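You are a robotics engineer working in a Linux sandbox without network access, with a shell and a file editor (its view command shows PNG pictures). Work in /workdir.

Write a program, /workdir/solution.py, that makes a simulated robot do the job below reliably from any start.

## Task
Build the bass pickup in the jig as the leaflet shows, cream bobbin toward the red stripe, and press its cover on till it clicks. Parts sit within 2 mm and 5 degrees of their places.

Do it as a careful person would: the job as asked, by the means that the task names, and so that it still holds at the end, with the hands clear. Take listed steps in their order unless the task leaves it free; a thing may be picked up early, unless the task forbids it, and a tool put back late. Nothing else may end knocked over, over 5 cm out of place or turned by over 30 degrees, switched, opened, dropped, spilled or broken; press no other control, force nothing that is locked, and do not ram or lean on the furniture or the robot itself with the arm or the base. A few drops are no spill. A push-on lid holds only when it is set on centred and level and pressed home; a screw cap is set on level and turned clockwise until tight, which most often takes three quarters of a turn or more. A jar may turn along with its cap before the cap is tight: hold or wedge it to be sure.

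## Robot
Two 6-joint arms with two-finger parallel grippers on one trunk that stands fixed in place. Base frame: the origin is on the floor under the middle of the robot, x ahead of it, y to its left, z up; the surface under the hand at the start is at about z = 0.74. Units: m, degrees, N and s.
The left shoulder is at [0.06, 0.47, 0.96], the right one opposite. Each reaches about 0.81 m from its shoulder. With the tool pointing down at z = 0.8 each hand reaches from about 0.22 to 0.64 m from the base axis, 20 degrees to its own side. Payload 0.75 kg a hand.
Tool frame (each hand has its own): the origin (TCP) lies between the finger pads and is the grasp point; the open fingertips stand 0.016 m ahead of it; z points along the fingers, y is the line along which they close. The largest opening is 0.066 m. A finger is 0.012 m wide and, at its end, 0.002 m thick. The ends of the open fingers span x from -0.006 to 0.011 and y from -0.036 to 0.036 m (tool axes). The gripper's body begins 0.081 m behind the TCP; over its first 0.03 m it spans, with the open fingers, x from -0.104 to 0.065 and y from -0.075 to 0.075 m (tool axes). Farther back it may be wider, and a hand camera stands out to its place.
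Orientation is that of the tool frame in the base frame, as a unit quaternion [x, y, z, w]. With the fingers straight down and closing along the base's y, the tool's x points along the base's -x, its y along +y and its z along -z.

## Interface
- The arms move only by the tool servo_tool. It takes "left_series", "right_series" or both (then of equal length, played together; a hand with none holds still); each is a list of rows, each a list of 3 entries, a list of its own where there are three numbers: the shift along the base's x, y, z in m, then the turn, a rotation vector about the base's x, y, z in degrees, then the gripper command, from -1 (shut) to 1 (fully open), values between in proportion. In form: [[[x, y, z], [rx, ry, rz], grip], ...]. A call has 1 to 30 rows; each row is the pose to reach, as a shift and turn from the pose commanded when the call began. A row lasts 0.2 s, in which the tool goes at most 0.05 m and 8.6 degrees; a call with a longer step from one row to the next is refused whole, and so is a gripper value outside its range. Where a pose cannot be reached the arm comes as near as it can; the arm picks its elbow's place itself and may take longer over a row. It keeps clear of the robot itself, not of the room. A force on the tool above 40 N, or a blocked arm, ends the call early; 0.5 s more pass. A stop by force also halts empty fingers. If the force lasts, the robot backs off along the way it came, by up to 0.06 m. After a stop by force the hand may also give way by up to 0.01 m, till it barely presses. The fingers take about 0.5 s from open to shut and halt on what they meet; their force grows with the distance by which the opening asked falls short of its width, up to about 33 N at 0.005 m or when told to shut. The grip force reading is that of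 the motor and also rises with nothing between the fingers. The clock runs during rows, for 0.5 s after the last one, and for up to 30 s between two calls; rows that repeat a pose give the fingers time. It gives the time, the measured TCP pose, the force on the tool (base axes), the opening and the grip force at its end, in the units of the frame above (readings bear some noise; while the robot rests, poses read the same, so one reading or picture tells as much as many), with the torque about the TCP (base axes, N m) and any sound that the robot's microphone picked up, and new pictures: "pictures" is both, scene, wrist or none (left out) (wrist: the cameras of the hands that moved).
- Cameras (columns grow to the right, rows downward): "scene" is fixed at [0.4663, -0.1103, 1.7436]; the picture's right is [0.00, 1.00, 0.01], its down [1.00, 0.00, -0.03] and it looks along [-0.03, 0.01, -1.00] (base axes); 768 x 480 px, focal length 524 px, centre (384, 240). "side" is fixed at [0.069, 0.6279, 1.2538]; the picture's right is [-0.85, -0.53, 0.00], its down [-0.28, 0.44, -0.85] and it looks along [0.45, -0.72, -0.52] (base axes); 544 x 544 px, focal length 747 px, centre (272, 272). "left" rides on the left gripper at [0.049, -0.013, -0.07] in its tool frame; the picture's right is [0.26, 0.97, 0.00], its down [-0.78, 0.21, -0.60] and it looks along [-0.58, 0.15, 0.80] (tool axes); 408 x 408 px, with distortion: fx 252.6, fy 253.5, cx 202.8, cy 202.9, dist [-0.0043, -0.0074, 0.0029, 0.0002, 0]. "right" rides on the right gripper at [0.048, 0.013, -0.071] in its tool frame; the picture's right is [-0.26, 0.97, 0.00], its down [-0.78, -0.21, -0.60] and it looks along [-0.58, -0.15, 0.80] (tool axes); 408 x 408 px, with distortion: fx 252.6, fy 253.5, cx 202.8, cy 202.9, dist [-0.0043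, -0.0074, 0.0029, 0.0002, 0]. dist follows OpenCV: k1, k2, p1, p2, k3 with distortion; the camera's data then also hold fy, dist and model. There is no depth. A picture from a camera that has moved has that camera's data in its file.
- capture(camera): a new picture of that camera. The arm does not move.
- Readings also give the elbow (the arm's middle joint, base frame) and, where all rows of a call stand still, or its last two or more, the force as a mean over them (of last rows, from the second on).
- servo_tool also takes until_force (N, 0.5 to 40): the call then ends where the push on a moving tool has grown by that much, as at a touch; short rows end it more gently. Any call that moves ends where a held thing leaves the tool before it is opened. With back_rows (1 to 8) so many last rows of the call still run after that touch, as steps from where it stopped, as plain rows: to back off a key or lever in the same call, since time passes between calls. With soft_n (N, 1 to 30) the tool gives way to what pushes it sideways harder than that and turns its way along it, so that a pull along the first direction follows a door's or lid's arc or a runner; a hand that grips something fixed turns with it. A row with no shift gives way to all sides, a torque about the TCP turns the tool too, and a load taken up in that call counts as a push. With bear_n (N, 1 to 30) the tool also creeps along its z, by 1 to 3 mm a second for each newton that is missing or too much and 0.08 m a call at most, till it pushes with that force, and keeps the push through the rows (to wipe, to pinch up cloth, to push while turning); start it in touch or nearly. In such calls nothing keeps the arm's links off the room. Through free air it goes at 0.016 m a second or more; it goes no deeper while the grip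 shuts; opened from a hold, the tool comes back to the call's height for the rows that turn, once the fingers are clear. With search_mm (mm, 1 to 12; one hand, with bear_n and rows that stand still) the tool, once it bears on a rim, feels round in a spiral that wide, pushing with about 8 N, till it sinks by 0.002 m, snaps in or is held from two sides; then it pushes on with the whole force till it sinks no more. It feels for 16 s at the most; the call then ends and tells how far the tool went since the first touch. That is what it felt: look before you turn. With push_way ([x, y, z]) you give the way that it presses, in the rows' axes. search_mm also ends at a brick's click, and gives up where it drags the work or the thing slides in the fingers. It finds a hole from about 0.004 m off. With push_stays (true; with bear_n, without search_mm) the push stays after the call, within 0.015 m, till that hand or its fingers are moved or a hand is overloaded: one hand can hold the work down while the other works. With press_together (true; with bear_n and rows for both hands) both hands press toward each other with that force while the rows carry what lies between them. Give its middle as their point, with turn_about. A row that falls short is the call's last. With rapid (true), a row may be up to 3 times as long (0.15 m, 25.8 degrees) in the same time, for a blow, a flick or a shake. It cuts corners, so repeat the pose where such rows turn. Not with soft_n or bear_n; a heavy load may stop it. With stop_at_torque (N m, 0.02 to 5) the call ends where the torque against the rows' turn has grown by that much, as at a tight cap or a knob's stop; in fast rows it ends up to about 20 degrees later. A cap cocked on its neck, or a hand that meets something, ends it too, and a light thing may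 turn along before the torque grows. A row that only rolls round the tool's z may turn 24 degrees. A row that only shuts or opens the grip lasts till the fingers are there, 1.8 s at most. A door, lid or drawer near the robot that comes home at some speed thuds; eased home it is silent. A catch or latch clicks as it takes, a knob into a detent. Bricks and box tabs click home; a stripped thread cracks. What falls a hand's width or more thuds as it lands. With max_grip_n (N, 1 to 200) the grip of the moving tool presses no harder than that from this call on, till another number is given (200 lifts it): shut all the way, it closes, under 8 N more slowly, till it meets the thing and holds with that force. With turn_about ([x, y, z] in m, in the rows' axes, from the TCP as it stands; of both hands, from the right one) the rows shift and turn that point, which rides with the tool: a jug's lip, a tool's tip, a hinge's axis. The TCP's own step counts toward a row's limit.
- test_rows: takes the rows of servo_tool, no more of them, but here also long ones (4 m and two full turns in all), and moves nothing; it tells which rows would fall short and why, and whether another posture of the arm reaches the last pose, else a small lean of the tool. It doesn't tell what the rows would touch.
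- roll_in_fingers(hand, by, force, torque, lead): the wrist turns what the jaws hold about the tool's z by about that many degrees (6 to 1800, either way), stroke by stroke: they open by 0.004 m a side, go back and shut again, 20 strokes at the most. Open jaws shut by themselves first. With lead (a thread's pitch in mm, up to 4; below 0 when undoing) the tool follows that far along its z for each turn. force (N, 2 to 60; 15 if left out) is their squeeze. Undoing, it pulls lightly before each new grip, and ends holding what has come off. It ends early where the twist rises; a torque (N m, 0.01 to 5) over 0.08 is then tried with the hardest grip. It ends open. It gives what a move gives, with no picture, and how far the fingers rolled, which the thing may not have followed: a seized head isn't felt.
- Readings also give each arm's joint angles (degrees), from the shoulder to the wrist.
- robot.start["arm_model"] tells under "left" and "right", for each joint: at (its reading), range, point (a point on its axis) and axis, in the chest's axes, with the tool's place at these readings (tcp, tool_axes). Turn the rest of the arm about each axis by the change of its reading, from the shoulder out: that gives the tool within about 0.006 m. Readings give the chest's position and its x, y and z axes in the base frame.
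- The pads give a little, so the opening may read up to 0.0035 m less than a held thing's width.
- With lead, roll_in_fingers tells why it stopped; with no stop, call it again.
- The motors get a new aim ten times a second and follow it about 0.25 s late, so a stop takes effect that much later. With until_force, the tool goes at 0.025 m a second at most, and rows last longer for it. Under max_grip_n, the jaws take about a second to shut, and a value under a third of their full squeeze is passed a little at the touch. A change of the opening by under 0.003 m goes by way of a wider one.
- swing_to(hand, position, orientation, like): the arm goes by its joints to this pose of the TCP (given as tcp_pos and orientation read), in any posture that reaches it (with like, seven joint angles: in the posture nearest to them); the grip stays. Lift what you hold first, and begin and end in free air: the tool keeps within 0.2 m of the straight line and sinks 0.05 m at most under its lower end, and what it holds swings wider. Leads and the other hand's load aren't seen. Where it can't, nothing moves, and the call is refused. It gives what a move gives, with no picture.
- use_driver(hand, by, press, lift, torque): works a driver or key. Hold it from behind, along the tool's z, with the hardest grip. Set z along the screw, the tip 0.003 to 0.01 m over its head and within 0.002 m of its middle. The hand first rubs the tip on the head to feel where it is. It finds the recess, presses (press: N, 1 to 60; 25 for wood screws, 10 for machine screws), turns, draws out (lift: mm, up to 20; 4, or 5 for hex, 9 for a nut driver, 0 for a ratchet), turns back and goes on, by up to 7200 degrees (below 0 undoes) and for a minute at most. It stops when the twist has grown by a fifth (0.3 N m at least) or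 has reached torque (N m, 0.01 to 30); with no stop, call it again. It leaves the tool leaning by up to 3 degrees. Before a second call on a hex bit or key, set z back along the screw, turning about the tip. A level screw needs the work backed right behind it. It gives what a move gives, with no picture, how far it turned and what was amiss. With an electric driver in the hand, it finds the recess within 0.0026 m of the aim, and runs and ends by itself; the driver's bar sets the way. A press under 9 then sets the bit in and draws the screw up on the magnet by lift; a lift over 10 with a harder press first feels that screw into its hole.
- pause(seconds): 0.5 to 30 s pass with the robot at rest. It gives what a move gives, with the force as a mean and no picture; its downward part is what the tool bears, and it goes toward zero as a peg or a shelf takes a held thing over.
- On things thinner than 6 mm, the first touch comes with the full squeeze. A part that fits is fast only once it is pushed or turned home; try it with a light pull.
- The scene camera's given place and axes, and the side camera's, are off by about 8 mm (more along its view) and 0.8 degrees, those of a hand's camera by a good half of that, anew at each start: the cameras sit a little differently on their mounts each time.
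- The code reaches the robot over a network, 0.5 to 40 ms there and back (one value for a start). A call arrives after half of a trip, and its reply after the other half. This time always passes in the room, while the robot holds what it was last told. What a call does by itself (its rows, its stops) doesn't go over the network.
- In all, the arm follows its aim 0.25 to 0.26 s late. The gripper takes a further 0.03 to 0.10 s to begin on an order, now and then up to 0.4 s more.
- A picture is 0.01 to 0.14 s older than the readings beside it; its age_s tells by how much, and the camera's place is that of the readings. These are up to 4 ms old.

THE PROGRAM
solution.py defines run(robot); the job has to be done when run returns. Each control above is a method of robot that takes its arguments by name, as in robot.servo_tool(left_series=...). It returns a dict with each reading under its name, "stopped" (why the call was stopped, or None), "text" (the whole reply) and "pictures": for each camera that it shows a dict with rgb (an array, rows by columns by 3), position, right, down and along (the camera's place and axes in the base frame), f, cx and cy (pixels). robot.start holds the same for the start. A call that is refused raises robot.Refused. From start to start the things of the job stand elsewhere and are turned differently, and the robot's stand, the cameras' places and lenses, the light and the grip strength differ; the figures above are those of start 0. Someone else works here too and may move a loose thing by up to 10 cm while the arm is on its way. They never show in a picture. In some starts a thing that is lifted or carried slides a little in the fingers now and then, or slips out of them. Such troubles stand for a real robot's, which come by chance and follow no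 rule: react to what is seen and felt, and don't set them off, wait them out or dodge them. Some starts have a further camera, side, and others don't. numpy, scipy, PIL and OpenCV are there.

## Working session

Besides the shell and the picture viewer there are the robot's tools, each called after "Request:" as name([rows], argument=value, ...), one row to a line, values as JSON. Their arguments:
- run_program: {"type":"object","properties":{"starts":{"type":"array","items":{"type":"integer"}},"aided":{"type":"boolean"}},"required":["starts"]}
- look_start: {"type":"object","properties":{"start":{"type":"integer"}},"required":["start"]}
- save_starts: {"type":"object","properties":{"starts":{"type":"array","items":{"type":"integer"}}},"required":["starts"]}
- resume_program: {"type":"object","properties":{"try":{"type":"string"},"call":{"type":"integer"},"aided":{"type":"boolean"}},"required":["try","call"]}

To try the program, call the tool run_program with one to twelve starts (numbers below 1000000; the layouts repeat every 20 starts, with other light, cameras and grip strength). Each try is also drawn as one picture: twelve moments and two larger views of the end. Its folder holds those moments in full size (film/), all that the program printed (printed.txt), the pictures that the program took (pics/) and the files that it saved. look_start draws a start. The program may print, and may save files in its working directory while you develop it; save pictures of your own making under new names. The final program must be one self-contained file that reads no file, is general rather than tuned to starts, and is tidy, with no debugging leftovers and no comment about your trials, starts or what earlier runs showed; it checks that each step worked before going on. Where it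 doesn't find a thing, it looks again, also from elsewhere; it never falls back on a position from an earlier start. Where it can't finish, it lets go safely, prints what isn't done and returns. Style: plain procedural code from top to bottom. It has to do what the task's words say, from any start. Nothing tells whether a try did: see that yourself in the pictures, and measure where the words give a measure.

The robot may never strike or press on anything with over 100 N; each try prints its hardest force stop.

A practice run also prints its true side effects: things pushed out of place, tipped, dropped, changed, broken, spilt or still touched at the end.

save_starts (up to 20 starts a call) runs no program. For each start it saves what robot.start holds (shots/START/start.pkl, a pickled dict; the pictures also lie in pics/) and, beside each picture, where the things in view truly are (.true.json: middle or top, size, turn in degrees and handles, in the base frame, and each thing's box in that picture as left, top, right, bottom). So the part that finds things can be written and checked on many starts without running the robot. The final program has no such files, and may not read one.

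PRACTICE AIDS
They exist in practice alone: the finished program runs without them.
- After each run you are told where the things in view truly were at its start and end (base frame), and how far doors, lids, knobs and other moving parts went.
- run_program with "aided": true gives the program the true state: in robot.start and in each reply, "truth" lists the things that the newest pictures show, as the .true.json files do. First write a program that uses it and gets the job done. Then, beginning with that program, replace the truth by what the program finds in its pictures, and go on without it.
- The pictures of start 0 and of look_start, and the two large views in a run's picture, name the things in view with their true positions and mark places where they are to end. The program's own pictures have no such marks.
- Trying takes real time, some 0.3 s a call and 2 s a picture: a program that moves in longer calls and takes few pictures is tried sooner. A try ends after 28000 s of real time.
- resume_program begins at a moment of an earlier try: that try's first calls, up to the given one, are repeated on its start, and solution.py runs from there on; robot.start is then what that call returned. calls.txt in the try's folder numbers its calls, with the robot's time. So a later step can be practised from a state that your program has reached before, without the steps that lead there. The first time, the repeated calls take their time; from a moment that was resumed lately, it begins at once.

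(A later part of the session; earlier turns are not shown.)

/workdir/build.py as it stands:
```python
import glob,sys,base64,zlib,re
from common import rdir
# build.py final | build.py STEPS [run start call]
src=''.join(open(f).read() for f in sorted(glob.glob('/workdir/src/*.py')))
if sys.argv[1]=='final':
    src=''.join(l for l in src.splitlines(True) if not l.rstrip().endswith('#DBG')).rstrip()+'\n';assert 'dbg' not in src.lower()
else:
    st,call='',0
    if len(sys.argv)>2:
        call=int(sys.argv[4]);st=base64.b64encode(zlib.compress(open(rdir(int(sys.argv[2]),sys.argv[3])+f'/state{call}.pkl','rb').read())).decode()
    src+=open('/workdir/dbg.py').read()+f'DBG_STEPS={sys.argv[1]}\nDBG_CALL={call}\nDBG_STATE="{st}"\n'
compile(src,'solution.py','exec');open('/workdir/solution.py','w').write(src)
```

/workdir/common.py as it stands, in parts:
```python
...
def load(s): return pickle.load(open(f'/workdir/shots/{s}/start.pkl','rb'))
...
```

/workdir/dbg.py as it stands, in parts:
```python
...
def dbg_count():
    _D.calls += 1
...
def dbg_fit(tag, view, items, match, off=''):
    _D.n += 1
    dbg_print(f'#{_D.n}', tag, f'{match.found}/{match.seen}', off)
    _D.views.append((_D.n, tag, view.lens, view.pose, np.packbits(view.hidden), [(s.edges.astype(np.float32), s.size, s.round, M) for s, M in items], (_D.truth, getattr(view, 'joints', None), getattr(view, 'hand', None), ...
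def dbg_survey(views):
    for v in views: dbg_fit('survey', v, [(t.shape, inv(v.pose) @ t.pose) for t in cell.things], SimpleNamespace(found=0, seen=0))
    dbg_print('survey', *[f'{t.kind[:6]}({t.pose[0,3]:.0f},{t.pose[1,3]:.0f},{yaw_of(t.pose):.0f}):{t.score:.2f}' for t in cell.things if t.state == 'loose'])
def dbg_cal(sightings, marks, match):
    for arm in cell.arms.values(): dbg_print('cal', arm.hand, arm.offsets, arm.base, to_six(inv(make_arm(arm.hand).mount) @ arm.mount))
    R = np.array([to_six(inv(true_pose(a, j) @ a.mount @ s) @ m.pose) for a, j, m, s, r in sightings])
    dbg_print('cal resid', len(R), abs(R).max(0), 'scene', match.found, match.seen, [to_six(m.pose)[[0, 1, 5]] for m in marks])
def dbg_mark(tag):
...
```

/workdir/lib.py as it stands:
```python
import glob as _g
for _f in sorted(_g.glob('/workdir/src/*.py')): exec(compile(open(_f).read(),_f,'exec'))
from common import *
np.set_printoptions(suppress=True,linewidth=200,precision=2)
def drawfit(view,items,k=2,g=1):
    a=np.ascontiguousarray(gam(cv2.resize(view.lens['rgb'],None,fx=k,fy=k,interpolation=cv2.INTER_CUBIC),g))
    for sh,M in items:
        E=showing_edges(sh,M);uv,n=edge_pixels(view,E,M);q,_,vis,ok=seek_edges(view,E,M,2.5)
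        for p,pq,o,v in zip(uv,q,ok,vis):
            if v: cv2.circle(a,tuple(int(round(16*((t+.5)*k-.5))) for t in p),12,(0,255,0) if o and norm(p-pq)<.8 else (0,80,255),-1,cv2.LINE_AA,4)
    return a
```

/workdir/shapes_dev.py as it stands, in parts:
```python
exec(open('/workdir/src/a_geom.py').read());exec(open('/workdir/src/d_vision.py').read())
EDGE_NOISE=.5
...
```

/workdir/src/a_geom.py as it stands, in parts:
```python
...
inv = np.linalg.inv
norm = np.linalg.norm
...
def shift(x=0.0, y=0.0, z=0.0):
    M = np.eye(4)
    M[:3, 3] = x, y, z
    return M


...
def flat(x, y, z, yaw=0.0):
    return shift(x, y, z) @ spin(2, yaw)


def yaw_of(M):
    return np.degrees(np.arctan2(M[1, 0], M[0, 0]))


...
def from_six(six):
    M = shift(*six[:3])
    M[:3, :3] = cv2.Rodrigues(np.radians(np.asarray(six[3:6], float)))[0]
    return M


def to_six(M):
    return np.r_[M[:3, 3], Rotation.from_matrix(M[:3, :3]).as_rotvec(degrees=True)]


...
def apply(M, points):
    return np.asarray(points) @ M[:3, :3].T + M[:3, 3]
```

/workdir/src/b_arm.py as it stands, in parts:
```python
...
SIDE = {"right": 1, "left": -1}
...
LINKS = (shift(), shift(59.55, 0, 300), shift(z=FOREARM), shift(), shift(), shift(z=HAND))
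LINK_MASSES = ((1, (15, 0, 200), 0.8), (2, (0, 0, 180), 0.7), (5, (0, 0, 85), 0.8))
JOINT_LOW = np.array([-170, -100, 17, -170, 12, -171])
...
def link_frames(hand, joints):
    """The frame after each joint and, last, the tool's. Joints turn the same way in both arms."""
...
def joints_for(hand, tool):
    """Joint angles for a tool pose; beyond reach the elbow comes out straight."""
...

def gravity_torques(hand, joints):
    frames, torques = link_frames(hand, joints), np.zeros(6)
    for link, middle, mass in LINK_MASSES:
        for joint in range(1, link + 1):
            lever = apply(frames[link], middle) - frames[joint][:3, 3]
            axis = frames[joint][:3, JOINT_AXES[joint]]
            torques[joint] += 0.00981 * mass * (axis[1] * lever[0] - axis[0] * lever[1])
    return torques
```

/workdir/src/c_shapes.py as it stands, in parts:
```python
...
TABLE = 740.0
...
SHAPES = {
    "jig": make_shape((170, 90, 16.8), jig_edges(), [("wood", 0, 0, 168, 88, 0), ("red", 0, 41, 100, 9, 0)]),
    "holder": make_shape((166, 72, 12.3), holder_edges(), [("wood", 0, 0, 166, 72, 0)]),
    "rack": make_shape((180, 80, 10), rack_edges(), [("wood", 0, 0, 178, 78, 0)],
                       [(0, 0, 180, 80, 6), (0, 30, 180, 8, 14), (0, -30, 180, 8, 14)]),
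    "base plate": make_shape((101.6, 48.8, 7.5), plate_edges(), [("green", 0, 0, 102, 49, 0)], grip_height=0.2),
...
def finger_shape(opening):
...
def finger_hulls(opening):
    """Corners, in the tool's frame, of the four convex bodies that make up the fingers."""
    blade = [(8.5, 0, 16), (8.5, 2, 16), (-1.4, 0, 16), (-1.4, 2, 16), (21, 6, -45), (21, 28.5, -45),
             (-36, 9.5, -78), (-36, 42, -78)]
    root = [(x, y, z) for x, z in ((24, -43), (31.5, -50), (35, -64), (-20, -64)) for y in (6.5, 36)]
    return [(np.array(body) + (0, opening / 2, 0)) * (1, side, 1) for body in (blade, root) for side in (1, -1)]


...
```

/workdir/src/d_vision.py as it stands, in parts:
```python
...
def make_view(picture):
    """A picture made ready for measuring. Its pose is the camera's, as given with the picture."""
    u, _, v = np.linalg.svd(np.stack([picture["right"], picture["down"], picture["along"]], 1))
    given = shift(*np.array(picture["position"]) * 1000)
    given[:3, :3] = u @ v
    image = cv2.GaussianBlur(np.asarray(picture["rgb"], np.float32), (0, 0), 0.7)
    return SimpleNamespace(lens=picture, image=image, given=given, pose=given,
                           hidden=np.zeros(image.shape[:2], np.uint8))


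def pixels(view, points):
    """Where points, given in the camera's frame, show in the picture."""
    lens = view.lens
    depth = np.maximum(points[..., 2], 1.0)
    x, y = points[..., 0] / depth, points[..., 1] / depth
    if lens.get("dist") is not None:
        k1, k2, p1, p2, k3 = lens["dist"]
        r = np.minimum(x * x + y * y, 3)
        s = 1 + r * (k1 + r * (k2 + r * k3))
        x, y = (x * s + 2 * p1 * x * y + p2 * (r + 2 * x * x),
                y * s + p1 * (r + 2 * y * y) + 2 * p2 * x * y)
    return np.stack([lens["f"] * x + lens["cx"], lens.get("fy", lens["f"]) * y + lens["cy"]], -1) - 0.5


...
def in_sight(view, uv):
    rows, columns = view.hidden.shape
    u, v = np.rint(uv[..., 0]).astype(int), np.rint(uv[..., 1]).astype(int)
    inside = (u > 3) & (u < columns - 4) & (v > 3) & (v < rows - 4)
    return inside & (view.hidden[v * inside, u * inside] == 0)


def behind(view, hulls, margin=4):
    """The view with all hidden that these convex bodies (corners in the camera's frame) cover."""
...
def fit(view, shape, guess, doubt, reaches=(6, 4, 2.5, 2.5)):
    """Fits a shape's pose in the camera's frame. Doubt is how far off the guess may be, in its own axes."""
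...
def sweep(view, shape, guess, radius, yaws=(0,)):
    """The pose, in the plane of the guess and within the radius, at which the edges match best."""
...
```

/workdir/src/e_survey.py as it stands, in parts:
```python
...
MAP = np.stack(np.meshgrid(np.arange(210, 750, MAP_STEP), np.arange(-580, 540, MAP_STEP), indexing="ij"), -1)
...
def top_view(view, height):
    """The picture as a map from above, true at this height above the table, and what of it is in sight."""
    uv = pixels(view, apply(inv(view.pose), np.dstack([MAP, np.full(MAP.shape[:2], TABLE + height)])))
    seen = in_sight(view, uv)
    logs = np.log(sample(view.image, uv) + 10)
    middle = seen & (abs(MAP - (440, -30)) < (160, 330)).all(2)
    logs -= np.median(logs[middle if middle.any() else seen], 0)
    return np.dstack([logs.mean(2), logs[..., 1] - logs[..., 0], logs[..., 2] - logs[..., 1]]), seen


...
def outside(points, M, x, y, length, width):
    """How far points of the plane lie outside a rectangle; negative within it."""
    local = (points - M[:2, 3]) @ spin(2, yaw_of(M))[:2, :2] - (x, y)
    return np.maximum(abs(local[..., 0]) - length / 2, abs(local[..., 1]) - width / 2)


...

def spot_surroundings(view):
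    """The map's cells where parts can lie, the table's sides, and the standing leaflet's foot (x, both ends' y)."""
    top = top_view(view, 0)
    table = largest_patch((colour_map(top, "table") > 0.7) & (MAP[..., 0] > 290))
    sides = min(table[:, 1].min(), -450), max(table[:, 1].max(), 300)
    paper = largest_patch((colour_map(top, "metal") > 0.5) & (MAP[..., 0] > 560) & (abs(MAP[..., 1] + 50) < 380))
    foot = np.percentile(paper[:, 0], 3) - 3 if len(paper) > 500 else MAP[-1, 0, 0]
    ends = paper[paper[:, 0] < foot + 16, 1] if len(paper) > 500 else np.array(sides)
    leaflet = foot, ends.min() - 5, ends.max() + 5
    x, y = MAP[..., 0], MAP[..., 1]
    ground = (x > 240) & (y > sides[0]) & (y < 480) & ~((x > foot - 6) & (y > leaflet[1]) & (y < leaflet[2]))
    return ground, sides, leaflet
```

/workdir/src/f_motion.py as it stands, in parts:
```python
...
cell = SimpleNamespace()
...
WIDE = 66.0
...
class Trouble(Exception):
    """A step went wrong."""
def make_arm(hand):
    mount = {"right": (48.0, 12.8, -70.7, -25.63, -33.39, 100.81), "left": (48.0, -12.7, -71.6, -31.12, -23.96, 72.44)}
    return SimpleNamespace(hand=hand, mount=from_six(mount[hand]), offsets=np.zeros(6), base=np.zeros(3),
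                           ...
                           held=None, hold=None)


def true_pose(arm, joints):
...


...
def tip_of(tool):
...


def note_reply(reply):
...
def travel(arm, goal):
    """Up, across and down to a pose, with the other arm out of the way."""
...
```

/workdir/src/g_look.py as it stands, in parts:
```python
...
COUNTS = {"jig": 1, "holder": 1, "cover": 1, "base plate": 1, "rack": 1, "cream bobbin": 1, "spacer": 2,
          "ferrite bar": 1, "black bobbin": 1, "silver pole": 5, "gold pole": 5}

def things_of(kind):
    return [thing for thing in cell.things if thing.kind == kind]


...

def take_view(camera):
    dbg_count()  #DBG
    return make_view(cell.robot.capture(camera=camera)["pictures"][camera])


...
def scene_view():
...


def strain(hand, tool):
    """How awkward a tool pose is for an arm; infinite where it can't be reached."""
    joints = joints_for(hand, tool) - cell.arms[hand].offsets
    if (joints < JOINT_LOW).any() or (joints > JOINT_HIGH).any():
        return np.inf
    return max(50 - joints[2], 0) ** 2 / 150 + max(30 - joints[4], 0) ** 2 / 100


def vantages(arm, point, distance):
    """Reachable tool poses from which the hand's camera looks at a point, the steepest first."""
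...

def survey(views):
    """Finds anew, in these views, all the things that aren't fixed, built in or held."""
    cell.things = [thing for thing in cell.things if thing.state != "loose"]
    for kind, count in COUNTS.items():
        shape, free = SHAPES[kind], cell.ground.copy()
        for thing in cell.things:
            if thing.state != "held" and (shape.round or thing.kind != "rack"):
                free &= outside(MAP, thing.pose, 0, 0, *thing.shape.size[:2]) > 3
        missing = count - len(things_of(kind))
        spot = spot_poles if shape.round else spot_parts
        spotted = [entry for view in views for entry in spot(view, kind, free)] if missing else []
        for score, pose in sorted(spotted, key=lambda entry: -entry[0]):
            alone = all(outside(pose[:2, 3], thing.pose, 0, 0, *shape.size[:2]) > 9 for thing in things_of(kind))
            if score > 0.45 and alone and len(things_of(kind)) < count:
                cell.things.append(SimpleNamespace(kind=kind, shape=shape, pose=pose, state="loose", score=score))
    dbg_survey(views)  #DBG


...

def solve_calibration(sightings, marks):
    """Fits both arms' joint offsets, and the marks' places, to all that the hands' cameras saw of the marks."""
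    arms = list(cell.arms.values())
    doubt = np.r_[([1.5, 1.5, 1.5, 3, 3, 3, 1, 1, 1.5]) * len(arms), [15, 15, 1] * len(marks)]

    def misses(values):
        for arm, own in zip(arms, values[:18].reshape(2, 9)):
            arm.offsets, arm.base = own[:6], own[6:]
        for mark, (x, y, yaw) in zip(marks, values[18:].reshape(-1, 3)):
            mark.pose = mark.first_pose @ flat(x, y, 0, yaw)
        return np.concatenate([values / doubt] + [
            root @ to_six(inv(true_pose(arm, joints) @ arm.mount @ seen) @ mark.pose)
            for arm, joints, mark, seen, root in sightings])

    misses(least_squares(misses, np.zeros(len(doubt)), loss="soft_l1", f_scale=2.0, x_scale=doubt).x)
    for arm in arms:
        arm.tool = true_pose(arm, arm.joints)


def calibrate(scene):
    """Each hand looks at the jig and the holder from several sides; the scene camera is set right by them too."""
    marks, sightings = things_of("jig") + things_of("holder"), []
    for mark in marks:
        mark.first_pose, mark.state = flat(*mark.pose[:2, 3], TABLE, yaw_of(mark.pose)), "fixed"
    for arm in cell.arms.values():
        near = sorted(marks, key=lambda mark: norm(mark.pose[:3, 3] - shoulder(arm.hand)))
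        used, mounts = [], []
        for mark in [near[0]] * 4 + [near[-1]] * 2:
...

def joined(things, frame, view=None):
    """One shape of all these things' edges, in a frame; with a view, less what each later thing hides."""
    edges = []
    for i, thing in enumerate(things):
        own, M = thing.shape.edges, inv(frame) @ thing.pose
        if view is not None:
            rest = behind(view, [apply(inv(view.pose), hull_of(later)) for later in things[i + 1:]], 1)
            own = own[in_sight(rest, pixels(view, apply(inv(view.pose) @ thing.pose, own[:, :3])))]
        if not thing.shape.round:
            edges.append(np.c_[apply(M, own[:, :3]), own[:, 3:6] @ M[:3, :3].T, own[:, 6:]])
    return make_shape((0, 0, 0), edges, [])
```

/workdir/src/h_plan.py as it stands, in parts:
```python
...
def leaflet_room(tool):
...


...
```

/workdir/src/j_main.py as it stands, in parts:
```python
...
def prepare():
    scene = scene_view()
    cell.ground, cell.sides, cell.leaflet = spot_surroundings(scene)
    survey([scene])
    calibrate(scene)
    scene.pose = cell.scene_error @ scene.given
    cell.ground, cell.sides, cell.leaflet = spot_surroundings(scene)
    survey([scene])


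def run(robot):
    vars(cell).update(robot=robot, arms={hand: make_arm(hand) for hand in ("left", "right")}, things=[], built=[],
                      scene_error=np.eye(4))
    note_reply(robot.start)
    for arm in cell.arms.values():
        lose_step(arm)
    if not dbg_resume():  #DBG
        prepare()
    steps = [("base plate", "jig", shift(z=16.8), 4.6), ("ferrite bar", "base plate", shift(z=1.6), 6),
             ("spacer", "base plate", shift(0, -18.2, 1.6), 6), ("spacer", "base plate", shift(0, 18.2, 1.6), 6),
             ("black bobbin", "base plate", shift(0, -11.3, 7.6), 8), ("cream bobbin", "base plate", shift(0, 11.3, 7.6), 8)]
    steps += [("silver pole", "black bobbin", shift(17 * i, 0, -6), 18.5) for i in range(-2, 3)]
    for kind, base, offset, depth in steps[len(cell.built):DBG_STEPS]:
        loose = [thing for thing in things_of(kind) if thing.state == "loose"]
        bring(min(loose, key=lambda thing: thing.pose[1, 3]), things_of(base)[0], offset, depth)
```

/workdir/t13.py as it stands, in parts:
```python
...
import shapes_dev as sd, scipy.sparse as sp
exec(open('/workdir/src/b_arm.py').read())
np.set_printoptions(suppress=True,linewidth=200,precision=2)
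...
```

View /workdir/v/a.png

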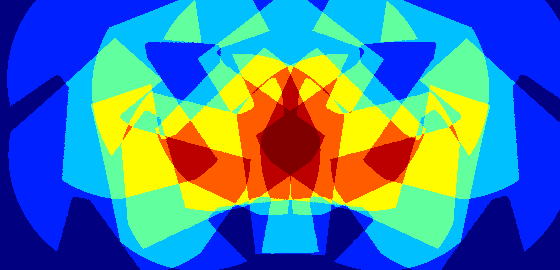

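```bash
cd /workdir && rm -f v/a.png; cat > t22.py <<'E'
from lib import *
vars(cell).update(arms={h:make_arm(h) for h in('left','right')},things=[],leaflet=(585,-1000,1000))
st=load(0);rng=np.random.default_rng(0)
M=MAP[::5,::5];P=np.dstack([M,np.full(M.shape[:2],TABLE+10)]);x,y=M[...,0],M[...,1]
W=((x>255)&(x<720)&(abs(y)<480)&((x<640)|(abs(y)>120)))*(1+1.0*((x<620)&(abs(y)<330)))
V={}
for h,arm in cell.arms.items():
    V[h]=behind(make_view(st['pictures'][h]),[apply(inv(arm.mount),k) for k in finger_hulls(66)],12);V[h].hidden[:15]=V[h].hidden[-15:]=V[h].hidden[:,:15]=V[h].hidden[:,-15:]=1
def cov(q):
    c=0
    for h,arm in cell.arms.items():
        s=SIDE[h];t=link_frames(h,q*[s,1,1,s,1,s])[-1];pose=t@arm.mount;d=pose[:3,3]-P
        if leaflet_room(t)<45 or tip_of(t)[2]<900 or tip_of(t)[0]<260: return None
        c=c+1*(in_sight(V[h],pixels(V[h],apply(inv(pose),P)))&(norm(d[...,:2],axis=2)<0.85*d[...,2])&(norm(d,axis=2)<380))
    return c
C=[]
while len(C)<3000:
    q=np.round(rng.uniform([-5,5,45,-45,50,-120],[70,55,110,45,115,120])/5)*5;c=cov(q)
    if c is not None and (c*W).sum()>1500:C.append((q,c))
val=np.array([0,3,4.6,5.2,5.4,5.45]+[5.5]*20)
for N in (5,6):
  S=list(range(N))
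  for it in range(4):
    for i in range(N):
        o=sum(C[j][1] for k,j in enumerate(S) if k!=i);S[i]=int(np.argmax([(val[o+c]*W).sum() for q,c in C]))
  o=sum(C[j][1] for j in S);print([C[j][0].tolist() for j in S],[((o==k)*W).sum()/W.sum() for k in range(4)])
  for j in S: print(tip_of(link_frames('right',C[j][0])[-1]))
E
python t22.py
```

```text
[[50.0, 20.0, 85.0, -35.0, 65.0, -105.0], [20.0, 35.0, 65.0, 10.0, 110.0, -5.0], [35.0, 20.0, 90.0, 40.0, 55.0, 100.0], [15.0, 35.0, 65.0, 40.0, 65.0, 70.0], [-0.0, 35.0, 70.0, 25.0, 105.0, 20.0]] [np.float64(0.007987711213517665), np.float64(0.1250384024577573), np.float64(0.2907834101382488), np.float64(0.417357910906298)]
[ 466.83 -163.49  967.67]
[ 429.65 -298.56  937.48]
[412.68 -81.52 951.67]
[ 586.28 -196.01  958.15]
[ 465.14 -381.26  928.13]
[[20.0, 35.0, 65.0, 10.0, 110.0, -5.0], [20.0, 40.0, 55.0, 40.0, 75.0, 75.0], [25.0, 10.0, 105.0, 40.0, 55.0, 85.0], [40.0, 25.0, 85.0, -40.0, 80.0, -90.0], [-0.0, 35.0, 70.0, 25.0, 105.0, 20.0], [30.0, 40.0, 55.0, 35.0, 100.0, 40.0]] [np.float64(0.00814132104454685), np.float64(0.04685099846390169), np.float64(0.17450076804915515), np.float64(0.3890937019969278)]
[ 429.65 -298.56  937.48]
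[ 556.7  -143.84  963.66]
[ 407.99 -179.4   945.45]
[ 488.8  -291.86  940.59]
[ 465.14 -381.26  928.13]
[ 416.07 -121.98  957.28]
```

```bash
cd /workdir && python - <<'E'
s=open('src/g_look.py').read()
a=s.index('def take_view');b=s.index('def strain')
s=s[:a]+'''def posed(view):
    """The view from where the calibration puts it, with the fingers masked."""
    arm = view.arm
    view.pose, view.hidden = true_pose(arm, view.joints) @ arm.mount, 0 * view.hidden
    return behind(view, [apply(inv(arm.mount), hull) for hull in finger_hulls(view.width)])


def hand_view(arm):
    """A picture by the hand's camera, taken once the arm is at rest."""
    note_reply(cell.robot.pause(seconds=0.5))
    view = make_view(cell.robot.capture(camera=arm.hand)["pictures"][arm.hand])
    dbg_count()  #DBG
    view.arm, view.joints, view.width = arm, arm.joints, arm.width
    return posed(view)


'''+s[b:]
a=s.index('def survey');b=s.index('def solve_calibration')
s=s[:a]+'''def survey(views, kinds):
    """Finds anew, in these views, the things of these kinds that aren't fixed, built in or held."""
    cell.things = [thing for thing in cell.things if thing.state != "loose" or thing.kind not in kinds]
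    for kind in kinds:
        shape, free, count = SHAPES[kind], cell.ground.copy(), COUNTS[kind]
        for thing in cell.things:
            if thing.state != "held" and (shape.round or thing.kind != "rack"):
                free &= outside(MAP, thing.pose, 0, 0, *thing.shape.size[:2]) > 3
        missing = count - len(things_of(kind))
        spot = spot_poles if shape.round else spot_parts
        spotted = [entry for view in views for entry in spot(view, kind, free)] if missing else []
        for score, pose in sorted(spotted, key=lambda entry: -entry[0]):
            alone = all(outside(pose[:2, 3], thing.pose, 0, 0, *shape.size[:2]) > 9 for thing in things_of(kind))
            if score > 0.45 and alone and len(things_of(kind)) < count:
                cell.things.append(SimpleNamespace(kind=kind, shape=shape, pose=pose, state="loose", score=score))
    dbg_survey(views)  #DBG


def overviews():
    views = []
    for arm in sorted(cell.arms.values(), key=lambda arm: arm.parked):
        side, arm.opening = SIDE[arm.hand], WIDE
        for joints in OVERVIEW_POSTURES:
            travel(arm, link_frames(arm.hand, np.multiply(joints, (side, 1, 1, side, 1, side)))[-1])
            views.append(hand_view(arm))
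    return views


def find_fingers(arm, views):
    """Sets the camera's place on the hand by the open fingers' outline."""
    fingers, mounts = finger_shape(WIDE), []
    for view in views:
        view.hidden[:] = 0
        guesses = [sweep(view, fingers, inv(arm.mount) @ shift(z=z), 12) for z in (-10, -5, 0, 5, 10)]
        match = max((fit(view, fingers, guess, (6, 6, 6, 0.6, 0.6, 0.6), (10, 6, 4, 2.5)) for guess in guesses),
                    key=lambda match: match.found)
        dbg_fit("fingers", view, [(fingers, match.pose)], match)  #DBG
        if match.share > 0.6:
            mounts.append(to_six(inv(match.pose)))
    if not mounts:
        raise Trouble(f"the {arm.hand} hand's camera doesn't show the fingers")
    arm.mount = from_six(np.median(mounts, 0))


def sight_marks(view, marks, sightings):
    """Adds to the sightings each mark that the view shows well, and calibrates anew."""
    for mark in marks:
        guess = inv(view.pose) @ mark.pose
        if in_sight(view, pixels(view, apply(guess, mark.shape.edges[:, :3]))).mean() < 0.7 or guess[2, 3] > 370:
            continue
        for z in (0, -10, 10):
            match = fit(view, mark.shape, sweep(view, mark.shape, guess @ shift(z=z), 50, range(-9, 10, 3)),
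                        (20, 20, 20, 6, 6, 6), (10, 7, 5, 3, 2.5))
            dbg_fit("cal", view, [(mark.shape, match.pose)], match)  #DBG
            if match.share > 0.7 and match.found > 90:
                spread = inv(match.weight) + np.diag(np.square([0.3, 0.3, 0.3, 0.08, 0.08, 0.08]))
                sightings.append((view.arm, view.joints, mark, match.pose, np.linalg.cholesky(inv(spread)).T))
                solve_calibration(sightings, marks)
                break


'''+s[b:]
a=s.index('def calibrate');b=s.index('def joined')
s=s[:a]+'''def calibrate(views):
    """Calibrates both arms on the jig and the holder, from the overviews and from close by."""
    for arm in cell.arms.values():
        find_fingers(arm, [view for view in views if view.arm is arm])
    survey([posed(view) for view in views], ("jig", "holder"))
    marks, sightings = things_of("jig") + things_of("holder"), []
    if not things_of("jig"):
        raise Trouble("the jig isn't to be seen")
    for mark in marks:
        mark.first_pose, mark.state = flat(*mark.pose[:2, 3], TABLE, yaw_of(mark.pose)), "fixed"
    for view in views:
        sight_marks(posed(view), marks, sightings)
    cell.ground, cell.sides, cell.leaflet = spot_surroundings([posed(view) for view in views])
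    for arm in sorted(cell.arms.values(), key=lambda arm: arm.parked):
        used = [view.joints for view in views if view.arm is arm]
        for mark in marks * 2:
            poses = vantages(arm, mark.pose[:3, 3], 190)
            if poses:
                travel(arm, max(poses, key=lambda tool: norm((joints_for(arm.hand, tool) - used) * (1, 2, 1, 1, 1.5, 0.4), axis=1).min()))
                used.append(arm.joints)
                sight_marks(hand_view(arm), marks, sightings)
        if sum(sighting[0] is arm for sighting in sightings) < 3:
            raise Trouble(f"the {arm.hand} arm couldn't be calibrated")
    dbg_cal(sightings, marks)  #DBG


'''+s[b:]
s=s.replace('''

def things_of''','''OVERVIEW_POSTURES = ((40, 25, 85, -40, 80, -90), (20, 35, 65, 10, 110, -5), (0, 35, 70, 25, 105, 20),
                     (30, 40, 55, 35, 100, 40), (20, 40, 55, 40, 75, 75), (25, 10, 105, 40, 55, 85))


def things_of''',1).replace('5}OVERVIEW','5}\nOVERVIEW')
open('src/g_look.py','w').write(s)
s=open('src/e_survey.py').read()
s=s.replace('''def spot_surroundings(view):''','''def mosaic(views, height):
    """One map from above, each cell taken from the view that looks down on it most steeply."""
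    tones, seen = (np.array(layers) for layers in zip(*(top_view(view, height) for view in views)))
    best = np.argmin([norm(MAP - view.pose[:2, 3], axis=2) for view in views] + 1000 * ~seen, 0)
    return np.take_along_axis(tones, best[None, ..., None], 0)[0], seen.any(0)


def spot_surroundings(views):''').replace("    top = top_view(view, 0)\n","    top = mosaic(views, 0)\n")
s=s.replace("    seen = in_sight(view, uv)\n    logs","    seen = in_sight(view, uv) & (norm(MAP - view.pose[:2, 3], axis=2) < 330)\n    logs")
open('src/e_survey.py','w').write(s)
s=open('src/d_vision.py').read()
a=s.index('    """A picture made ready');b=s.index('def pixels')
s=s[:a]+'''    image = cv2.GaussianBlur(np.asarray(picture["rgb"], np.float32), (0, 0), 0.7)
    return SimpleNamespace(lens=picture, image=image, hidden=np.zeros(image.shape[:2], np.uint8))


'''+s[b:]
open('src/d_vision.py','w').write(s)
s=open('src/j_main.py').read()
a=s.index('    scene = scene_view()');b=s.index('def run')
s=s[:a]+'''    views = overviews()
    calibrate(views)
    views = [posed(view) for view in views]
    cell.ground, cell.sides, cell.leaflet = spot_surroundings(views)
    survey(views, COUNTS)


'''+s[b:]
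s=s.replace("scene_error=np.eye(4))","ground=MAP[..., 0] < 640, sides=(-450, 300), leaflet=(585, -1000, 1000))")
open('src/j_main.py','w').write(s)
s=open('src/b_arm.py').read()
s=s[:s.index('def gravity_torques')]
s=''.join(l for l in s.splitlines(True) if not l.startswith('LINK_MASSES'))
open('src/b_arm.py','w').write(s)
s=open('dbg.py').read()
s=s.replace("getattr(view, 'hand', None)","view.arm.hand").replace("def dbg_cal(sightings, marks, match)","def dbg_cal(sightings, marks)").replace("'scene', match.found, match.seen, ","R.std(0), ")
open('dbg.py','w').write(s)
E
python build.py 0; sed -n 1,12p src/g_look.py
```

```text
# ---------------------------------------------------------------- looking and calibrating

COUNTS = {"jig": 1, "holder": 1, "cover": 1, "base plate": 1, "rack": 1, "cream bobbin": 1, "spacer": 2,
          "ferrite bar": 1, "black bobbin": 1, "silver pole": 5, "gold pole": 5}
OVERVIEW_POSTURES = ((40, 25, 85, -40, 80, -90), (20, 35, 65, 10, 110, -5), (0, 35, 70, 25, 105, 20),
                     (30, 40, 55, 35, 100, 40), (20, 40, 55, 40, 75, 75), (25, 10, 105, 40, 55, 85))


def things_of(kind):
    return [thing for thing in cell.things if thing.kind == kind]
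```

Request:
run_program(starts=[0,22,5,8,9,16,17,35], aided=true)

```text
start 0: the program ran to its end; ended at 144 s after 66 calls; force stops 0; side effects: none; picture: runs/015_start0/film.png
truly, at the start (base frame, m): pickup base plate middle [0.39, -0.328, 0.762], turned 75.0 degrees; ferrite bar middle [0.463, -0.335, 0.757], turned -86.0 degrees; spacer strip middle [0.498, -0.333, 0.757], turned -86.0 degrees; spacer strip middle [0.529, -0.33, 0.757], turned -86.0 degrees; cream bobbin middle [0.507, 0.081, 0.746], turned 109.0 degrees; gold pole piece middle [0.607, -0.018, 0.752], turned 19.0 degrees; gold pole piece middle [0.438, -0.043, 0.752], turned 79.0 degrees; gold pole piece middle [0.351, 0.21, 0.752], turned -38.0 degrees; gold pole piece middle [0.457, 0.002, 0.752], turned 164.0 degrees; gold pole piece middle [0.41, -0.056, 0.752], turned 173.0 degrees; black bobbin middle [0.578, 0.096, 0.746], turned 87.0 degrees; silver pole piece middle [0.432, 0.267, 0.752], turned 112.0 degrees; silver pole piece middle [0.481, 0.222, 0.752], turned -19.0 degrees; silver pole piece middle [0.34, 0.241, 0.752], turned -109.0 degrees; silver pole piece middle [0.39, 0.014, 0.752], turned -129.0 degrees; silver pole piece middle [0.529, 0.243, 0.752], turned 61.0 degrees
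truly, at the end (base frame, m): pickup base plate middle [0.39, -0.328, 0.762], turned 75.0 degrees; ferrite bar middle [0.463, -0.335, 0.757], turned -86.0 degrees; spacer strip middle [0.498, -0.333, 0.757], turned -86.0 degrees; spacer strip middle [0.529, -0.33, 0.757], turned -86.0 degrees; cream bobbin middle [0.507, 0.081, 0.746], turned 109.0 degrees; gold pole piece middle [0.607, -0.018, 0.752], turned 19.0 degrees; gold pole piece middle [0.438, -0.043, 0.752], turned 79.0 degrees; gold pole piece middle [0.351, 0.21, 0.752], turned -38.0 degrees; gold pole piece middle [0.457, 0.002, 0.752], turned 164.0 degrees; gold pole piece middle [0.41, -0.056, 0.752], turned 173.0 degrees; black bobbin middle [0.578, 0.096, 0.746], turned 87.0 degrees; silver pole piece middle [0.432, 0.267, 0.752], turned 112.0 degrees; silver pole piece middle [0.481, 0.222, 0.752], turned -19.0 degrees; silver pole piece middle [0.34, 0.241, 0.752], turned -109.0 degrees; silver pole piece middle [0.39, 0.014, 0.752], turned -129.0 degrees; silver pole piece middle [0.529, 0.243, 0.752], turned 61.0 degrees

start 22: the program ran to its end; ended at 131 s after 67 calls; force stops 0; side effects: none; picture: runs/015_start22/film.png
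truly, at the start (base frame, m): pickup base plate middle [0.364, -0.031, 0.759], turned -13.0 degrees; ferrite bar middle [0.376, -0.263, 0.757], turned -94.0 degrees; spacer strip middle [0.411, -0.265, 0.757], turned -94.0 degrees; spacer strip middle [0.442, -0.268, 0.757], turned -94.0 degrees; cream bobbin middle [0.374, 0.014, 0.746], turned -79.0 degrees; gold pole piece middle [0.455, 0.071, 0.752], turned -35.0 degrees; gold pole piece middle [0.403, 0.277, 0.752], turned 47.0 degrees; gold pole piece middle [0.503, 0.081, 0.752], turned 88.0 degrees; gold pole piece middle [0.432, 0.153, 0.752], turned 176.0 degrees; gold pole piece middle [0.553, 0.145, 0.752], turned 125.0 degrees; black bobbin middle [0.524, 0.225, 0.746], turned -97.0 degrees; silver pole piece middle [0.294, 0.124, 0.752], turned 133.0 degrees; silver pole piece middle [0.405, -0.145, 0.752], turned -77.0 degrees; silver pole piece middle [0.289, 0.043, 0.752], turned -84.0 degrees; silver pole piece middle [0.332, 0.315, 0.752], turned -149.0 degrees; silver pole piece middle [0.475, 0.151, 0.752], turned -146.0 degrees
truly, at the end (base frame, m): pickup base plate middle [0.364, -0.031, 0.759], turned -13.0 degrees; ferrite bar middle [0.376, -0.263, 0.757], turned -94.0 degrees; spacer strip middle [0.411, -0.265, 0.757], turned -94.0 degrees; spacer strip middle [0.442, -0.268, 0.757], turned -94.0 degrees; cream bobbin middle [0.374, 0.014, 0.746], turned -79.0 degrees; gold pole piece middle [0.455, 0.071, 0.752], turned -35.0 degrees; gold pole piece middle [0.403, 0.277, 0.752], turned 47.0 degrees; gold pole piece middle [0.503, 0.081, 0.752], turned 88.0 degrees; gold pole piece middle [0.432, 0.153, 0.752], turned 176.0 degrees; gold pole piece middle [0.553, 0.145,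 0.752], turned 125.0 degrees; black bobbin middle [0.524, 0.225, 0.746], turned -97.0 degrees; silver pole piece middle [0.294, 0.124, 0.752], turned 133.0 degrees; silver pole piece middle [0.405, -0.145, 0.752], turned -77.0 degrees; silver pole piece middle [0.289, 0.043, 0.752], turned -84.0 degrees; silver pole piece middle [0.332, 0.315, 0.752], turned -149.0 degrees; silver pole piece middle [0.475, 0.151, 0.752], turned -146.0 degrees

start 5: the program ran to its end; ended at 146 s after 67 calls; force stops 0; side effects: none; picture: runs/015_start5/film.png
truly, at the start (base frame, m): pickup base plate middle [0.346, -0.042, 0.756], turned -82.0 degrees; ferrite bar middle [0.406, -0.39, 0.757], turned -58.0 degrees; spacer strip middle [0.435, -0.371, 0.757], turned -58.0 degrees; spacer strip middle [0.462, -0.355, 0.757], turned -58.0 degrees; cream bobbin middle [0.554, -0.103, 0.746], turned -94.0 degrees; gold pole piece middle [0.46, 0.141, 0.752], turned 36.0 degrees; gold pole piece middle [0.319, 0.037, 0.752], turned 65.0 degrees; gold pole piece middle [0.454, 0.074, 0.752], turned -123.0 degrees; gold pole piece middle [0.609, 0.1, 0.752], turned 161.0 degrees; gold pole piece middle [0.358, -0.169, 0.752], turned -61.0 degrees; black bobbin middle [0.512, 0.023, 0.746], turned -177.0 degrees; silver pole piece middle [0.32, -0.221, 0.752], turned 20.0 degrees; silver pole piece middle [0.543, 0.079, 0.752], turned 140.0 degrees; silver pole piece middle [0.437, -0.024, 0.752], turned 40.0 degrees; silver pole piece middle [0.291, 0.016, 0.752], turned 158.0 degrees; silver pole piece middle [0.334, -0.131, 0.752], turned -79.0 degrees
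truly, at the end (base frame, m): pickup base plate middle [0.346, -0.042, 0.756], turned -82.0 degrees; ferrite bar middle [0.406, -0.39, 0.757], turned -58.0 degrees; spacer strip middle [0.435, -0.371, 0.757], turned -58.0 degrees; spacer strip middle [0.462, -0.355, 0.757], turned -58.0 degrees; cream bobbin middle [0.554, -0.103, 0.746], turned -94.0 degrees; gold pole piece middle [0.46, 0.141, 0.752], turned 36.0 degrees; gold pole piece middle [0.319, 0.037, 0.752], turned 65.0 degrees; gold pole piece middle [0.454, 0.074, 0.752], turned -123.0 degrees; gold pole piece middle [0.609, 0.1, 0.752], turned 161.0 degrees; gold pole piece middle [0.358, -0.169, 0.752], turned -61.0 degrees; black bobbin middle [0.512, 0.023, 0.746], turned -177.0 degrees; silver pole piece middle [0.32, -0.221, 0.752], turned 20.0 degrees; silver pole piece middle [0.543, 0.079, 0.752], turned 140.0 degrees; silver pole piece middle [0.437, -0.024, 0.752], turned 40.0 degrees; silver pole piece middle [0.291, 0.016, 0.752], turned 158.0 degrees; silver pole piece middle [0.334, -0.131, 0.752], turned -79.0 degrees

start 8: the program ran to its end; ended at 163 s after 75 calls; force stops 0; side effects: none; picture: runs/015_start8/film.png
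truly, at the start (base frame, m): pickup base plate middle [0.399, -0.167, 0.748], turned -63.0 degrees; ferrite bar middle [0.388, -0.309, 0.757], turned -82.0 degrees; spacer strip middle [0.422, -0.304, 0.757], turned -82.0 degrees; spacer strip middle [0.453, -0.3, 0.757], turned -82.0 degrees; cream bobbin middle [0.555, -0.071, 0.746], turned -102.0 degrees; gold pole piece middle [0.287, -0.071, 0.752], turned 87.0 degrees; gold pole piece middle [0.388, -0.081, 0.752], turned 41.0 degrees; gold pole piece middle [0.392, -0.048, 0.752], turned 81.0 degrees; gold pole piece middle [0.561, 0.019, 0.752], turned -175.0 degrees; gold pole piece middle [0.438, 0.116, 0.752], turned -66.0 degrees; black bobbin middle [0.513, 0.164, 0.746], turned 9.0 degrees; silver pole piece middle [0.447, 0.056, 0.752], turned -71.0 degrees; silver pole piece middle [0.349, -0.05, 0.752], turned -173.0 degrees; silver pole piece middle [0.567, 0.105, 0.752], turned -170.0 degrees; silver pole piece middle [0.305, -0.031, 0.752], turned -5.0 degrees; silver pole piece middle [0.393, 0.211, 0.745], turned 0.0 degrees
truly, at the end (base frame, m): pickup base plate middle [0.399, -0.167, 0.748], turned -63.0 degrees; ferrite bar middle [0.388, -0.309, 0.757], turned -82.0 degrees; spacer strip middle [0.422, -0.304, 0.757], turned -82.0 degrees; spacer strip middle [0.453, -0.3, 0.757], turned -82.0 degrees; cream bobbin middle [0.555, -0.071, 0.746], turned -102.0 degrees; gold pole piece middle [0.287, -0.071, 0.752], turned 87.0 degrees; gold pole piece middle [0.388, -0.081, 0.752], turned 41.0 degrees; gold pole piece middle [0.392, -0.048, 0.752], turned 81.0 degrees; gold pole piece middle [0.561, 0.019, 0.752], turned -175.0 degrees; gold pole piece middle [0.438, 0.116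, 0.752], turned -66.0 degrees; black bobbin middle [0.513, 0.164, 0.746], turned 9.0 degrees; silver pole piece middle [0.447, 0.056, 0.752], turned -71.0 degrees; silver pole piece middle [0.349, -0.05, 0.752], turned -173.0 degrees; silver pole piece middle [0.567, 0.105, 0.752], turned -170.0 degrees; silver pole piece middle [0.305, -0.031, 0.752], turned -5.0 degrees; silver pole piece middle [0.393, 0.211, 0.745], turned 0.0 degrees

start 9: the program ran to its end; ended at 92 s after 48 calls; force stops 0; side effects: none; picture: runs/015_start9/film.png
truly, at the start (base frame, m): pickup base plate middle [0.305, -0.197, 0.759], turned 60.0 degrees; ferrite bar middle [0.387, -0.186, 0.757], turned -118.0 degrees; spacer strip middle [0.418, -0.202, 0.757], turned -118.0 degrees; spacer strip middle [0.445, -0.217, 0.757], turned -118.0 degrees; cream bobbin middle [0.534, 0.427, 0.746], turned -90.0 degrees; gold pole piece middle [0.301, 0.047, 0.752], turned 28.0 degrees; gold pole piece middle [0.658, 0.296, 0.752], turned -130.0 degrees; gold pole piece middle [0.289, 0.275, 0.752], turned -82.0 degrees; gold pole piece middle [0.304, 0.239, 0.752], turned -155.0 degrees; gold pole piece middle [0.468, 0.274, 0.752], turned 42.0 degrees; black bobbin middle [0.507, 0.163, 0.746], turned -15.0 degrees; silver pole piece middle [0.301, 0.166, 0.752], turned 46.0 degrees; silver pole piece middle [0.463, 0.221, 0.752], turned -136.0 degrees; silver pole piece middle [0.382, 0.027, 0.752], turned -48.0 degrees; silver pole piece middle [0.354, 0.085, 0.752], turned -30.0 degrees; silver pole piece middle [0.346, 0.057, 0.752], turned 44.0 degrees
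truly, at the end (base frame, m): pickup base plate middle [0.305, -0.197, 0.759], turned 60.0 degrees; ferrite bar middle [0.387, -0.186, 0.757], turned -118.0 degrees; spacer strip middle [0.418, -0.202, 0.757], turned -118.0 degrees; spacer strip middle [0.445, -0.217, 0.757], turned -118.0 degrees; cream bobbin middle [0.534, 0.427, 0.746], turned -90.0 degrees; gold pole piece middle [0.301, 0.047, 0.752], turned 28.0 degrees; gold pole piece middle [0.658, 0.296, 0.752], turned -130.0 degrees; gold pole piece middle [0.289, 0.275, 0.752], turned -82.0 degrees; gold pole piece middle [0.304, 0.239, 0.752], turned -155.0 degrees; gold pole piece middle [0.468, 0.274, 0.752], turned 42.0 degrees; black bobbin middle [0.507, 0.163, 0.746], turned -15.0 degrees; silver pole piece middle [0.301, 0.166, 0.752], turned 46.0 degrees; silver pole piece middle [0.463, 0.221, 0.752], turned -136.0 degrees; silver pole piece middle [0.382, 0.027, 0.752], turned -48.0 degrees; silver pole piece middle [0.354, 0.085, 0.752], turned -30.0 degrees; silver pole piece middle [0.346, 0.057, 0.752], turned 44.0 degrees
File "solution.py", line 1153, in run
    try: _run(robot)
         ~~~~^^^^^^^
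  File "solution.py", line 1104, in run
    prepare()
    ~~~~~~~^^
  File "solution.py", line 1091, in prepare
    calibrate(views)
    ~~~~~~~~~^^^^^^^
  File "solution.py", line 821, in calibrate
    raise Trouble(f"the {arm.hand} arm couldn't be calibrated")
<run_path>.Trouble: the right arm couldn't be calibrated

start 16: the program ran to its end; ended at 140 s after 67 calls; force stops 0; side effects: none; picture: runs/015_start16/film.png
truly, at the start (base frame, m): pickup base plate middle [0.421, -0.436, 0.748], turned -173.0 degrees; ferrite bar middle [0.455, -0.34, 0.757], turned -93.0 degrees; spacer strip middle [0.49, -0.342, 0.757], turned -93.0 degrees; spacer strip middle [0.521, -0.343, 0.757], turned -93.0 degrees; cream bobbin middle [0.57, 0.092, 0.746], turned -176.0 degrees; gold pole piece middle [0.604, -0.119, 0.752], turned -152.0 degrees; gold pole piece middle [0.407, -0.176, 0.752], turned 90.0 degrees; gold pole piece middle [0.59, 0.152, 0.752], turned -99.0 degrees; gold pole piece middle [0.339, 0.192, 0.752], turned -142.0 degrees; gold pole piece middle [0.468, -0.253, 0.752], turned -161.0 degrees; black bobbin middle [0.399, -0.109, 0.746], turned 138.0 degrees; silver pole piece middle [0.416, -0.262, 0.752], turned 89.0 degrees; silver pole piece middle [0.477, 0.163, 0.752], turned -59.0 degrees; silver pole piece middle [0.343, 0.163, 0.752], turned -83.0 degrees; silver pole piece middle [0.434, -0.198, 0.752], turned -75.0 degrees; silver pole piece middle [0.609, -0.243, 0.752], turned 124.0 degrees
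truly, at the end (base frame, m): pickup base plate middle [0.421, -0.436, 0.748], turned -173.0 degrees; ferrite bar middle [0.455, -0.34, 0.757], turned -93.0 degrees; spacer strip middle [0.49, -0.342, 0.757], turned -93.0 degrees; spacer strip middle [0.521, -0.343, 0.757], turned -93.0 degrees; cream bobbin middle [0.57, 0.092, 0.746], turned -176.0 degrees; gold pole piece middle [0.604, -0.119, 0.752], turned -152.0 degrees; gold pole piece middle [0.407, -0.176, 0.752], turned 90.0 degrees; gold pole piece middle [0.59, 0.152, 0.752], turned -99.0 degrees; gold pole piece middle [0.339, 0.192, 0.752], turned -142.0 degrees; gold pole piece middle [0.468, -0.253, 0.752], turned -161.0 degrees; black bobbin middle [0.399, -0.109, 0.746], turned 138.0 degrees; silver pole piece middle [0.416, -0.262, 0.752], turned 89.0 degrees; silver pole piece middle [0.477, 0.163, 0.752], turned -59.0 degrees; silver pole piece middle [0.343, 0.163, 0.752], turned -83.0 degrees; silver pole piece middle [0.434, -0.198, 0.752], turned -75.0 degrees; silver pole piece middle [0.609, -0.243, 0.752], turned 124.0 degrees

start 17: the program ran to its end; ended at 143 s after 67 calls; force stops 0; side effects: none; picture: runs/015_start17/film.png
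truly, at the start (base frame, m): pickup base plate middle [0.35, -0.243, 0.748], turned -93.0 degrees; ferrite bar middle [0.466, -0.345, 0.757], turned -87.0 degrees; spacer strip middle [0.501, -0.343, 0.757], turned -87.0 degrees; spacer strip middle [0.532, -0.342, 0.757], turned -87.0 degrees; cream bobbin middle [0.457, 0.042, 0.746], turned 89.0 degrees; gold pole piece middle [0.379, -0.16, 0.752], turned 132.0 degrees; gold pole piece middle [0.446, 0.15, 0.752], turned -128.0 degrees; gold pole piece middle [0.4, -0.087, 0.752], turned 159.0 degrees; gold pole piece middle [0.408, -0.048, 0.752], turned -140.0 degrees; gold pole piece middle [0.564, 0.006, 0.752], turned 124.0 degrees; black bobbin middle [0.504, 0.035, 0.746], turned 86.0 degrees; silver pole piece middle [0.592, 0.101, 0.752], turned 146.0 degrees; silver pole piece middle [0.568, -0.15, 0.752], turned -31.0 degrees; silver pole piece middle [0.294, -0.01, 0.752], turned -103.0 degrees; silver pole piece middle [0.313, -0.095, 0.752], turned -175.0 degrees; silver pole piece middle [0.427, -0.134, 0.752], turned -108.0 degrees
truly, at the end (base frame, m): pickup base plate middle [0.35, -0.243, 0.748], turned -93.0 degrees; ferrite bar middle [0.466, -0.345, 0.757], turned -87.0 degrees; spacer strip middle [0.501, -0.343, 0.757], turned -87.0 degrees; spacer strip middle [0.532, -0.342, 0.757], turned -87.0 degrees; cream bobbin middle [0.457, 0.042, 0.746], turned 89.0 degrees; gold pole piece middle [0.379, -0.16, 0.752], turned 132.0 degrees; gold pole piece middle [0.446, 0.15, 0.752], turned -128.0 degrees; gold pole piece middle [0.4, -0.087, 0.752], turned 159.0 degrees; gold pole piece middle [0.408, -0.048, 0.752], turned -140.0 degrees; gold pole piece middle [0.564, 0.006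, 0.752], turned 124.0 degrees; black bobbin middle [0.504, 0.035, 0.746], turned 86.0 degrees; silver pole piece middle [0.592, 0.101, 0.752], turned 146.0 degrees; silver pole piece middle [0.568, -0.15, 0.752], turned -31.0 degrees; silver pole piece middle [0.294, -0.01, 0.752], turned -103.0 degrees; silver pole piece middle [0.313, -0.095, 0.752], turned -175.0 degrees; silver pole piece middle [0.427, -0.134, 0.752], turned -108.0 degrees

start 35: the program ran to its end; ended at 54 s after 42 calls; force stops 0; side effects: none; picture: runs/015_start35/film.png
truly, at the start (base frame, m): pickup base plate middle [0.322, -0.018, 0.748], turned 108.0 degrees; ferrite bar middle [0.393, -0.152, 0.757], turned -78.0 degrees; spacer strip middle [0.427, -0.145, 0.757], turned -78.0 degrees; spacer strip middle [0.457, -0.139, 0.757], turned -78.0 degrees; cream bobbin middle [0.613, 0.311, 0.746], turned 117.0 degrees; gold pole piece middle [0.503, 0.18, 0.752], turned -136.0 degrees; gold pole piece middle [0.333, 0.372, 0.752], turned -69.0 degrees; gold pole piece middle [0.4, 0.003, 0.752], turned 178.0 degrees; gold pole piece middle [0.466, 0.169, 0.752], turned -132.0 degrees; gold pole piece middle [0.361, 0.331, 0.752], turned -42.0 degrees; black bobbin middle [0.557, 0.048, 0.746], turned 68.0 degrees; silver pole piece middle [0.395, -0.028, 0.752], turned 48.0 degrees; silver pole piece middle [0.548, 0.299, 0.752], turned 4.0 degrees; silver pole piece middle [0.293, 0.368, 0.752], turned -161.0 degrees; silver pole piece middle [0.283, 0.176, 0.752], turned 139.0 degrees; silver pole piece middle [0.302, 0.285, 0.752], turned -77.0 degrees
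truly, at the end (base frame, m): pickup base plate middle [0.322, -0.018, 0.748], turned 108.0 degrees; ferrite bar middle [0.393, -0.152, 0.757], turned -78.0 degrees; spacer strip middle [0.427, -0.145, 0.757], turned -78.0 degrees; spacer strip middle [0.457, -0.139, 0.757], turned -78.0 degrees; cream bobbin middle [0.613, 0.311, 0.746], turned 117.0 degrees; gold pole piece middle [0.503, 0.18, 0.752], turned -136.0 degrees; gold pole piece middle [0.333, 0.372, 0.752], turned -69.0 degrees; gold pole piece middle [0.4, 0.003, 0.752], turned 178.0 degrees; gold pole piece middle [0.466, 0.169, 0.752], turned -132.0 degrees; gold pole piece middle [0.361, 0.331, 0.752], turned -42.0 degrees; black bobbin middle [0.557, 0.048, 0.746], turned 68.0 degrees; silver pole piece middle [0.395, -0.028, 0.752], turned 48.0 degrees; silver pole piece middle [0.548, 0.299, 0.752], turned 4.0 degrees; silver pole piece middle [0.293, 0.368, 0.752], turned -161.0 degrees; silver pole piece middle [0.283, 0.176, 0.752], turned 139.0 degrees; silver pole piece middle [0.302, 0.285, 0.752], turned -77.0 degrees
File "solution.py", line 1153, in run
    try: _run(robot)
         ~~~~^^^^^^^
  File "solution.py", line 1104, in run
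    prepare()
    ~~~~~~~^^
  File "solution.py", line 1091, in prepare
    calibrate(views)
    ~~~~~~~~~^^^^^^^
  File "solution.py", line 821, in calibrate
    raise Trouble(f"the {arm.hand} arm couldn't be calibrated")
<run_path>.Trouble: the right arm couldn't be calibrated
```

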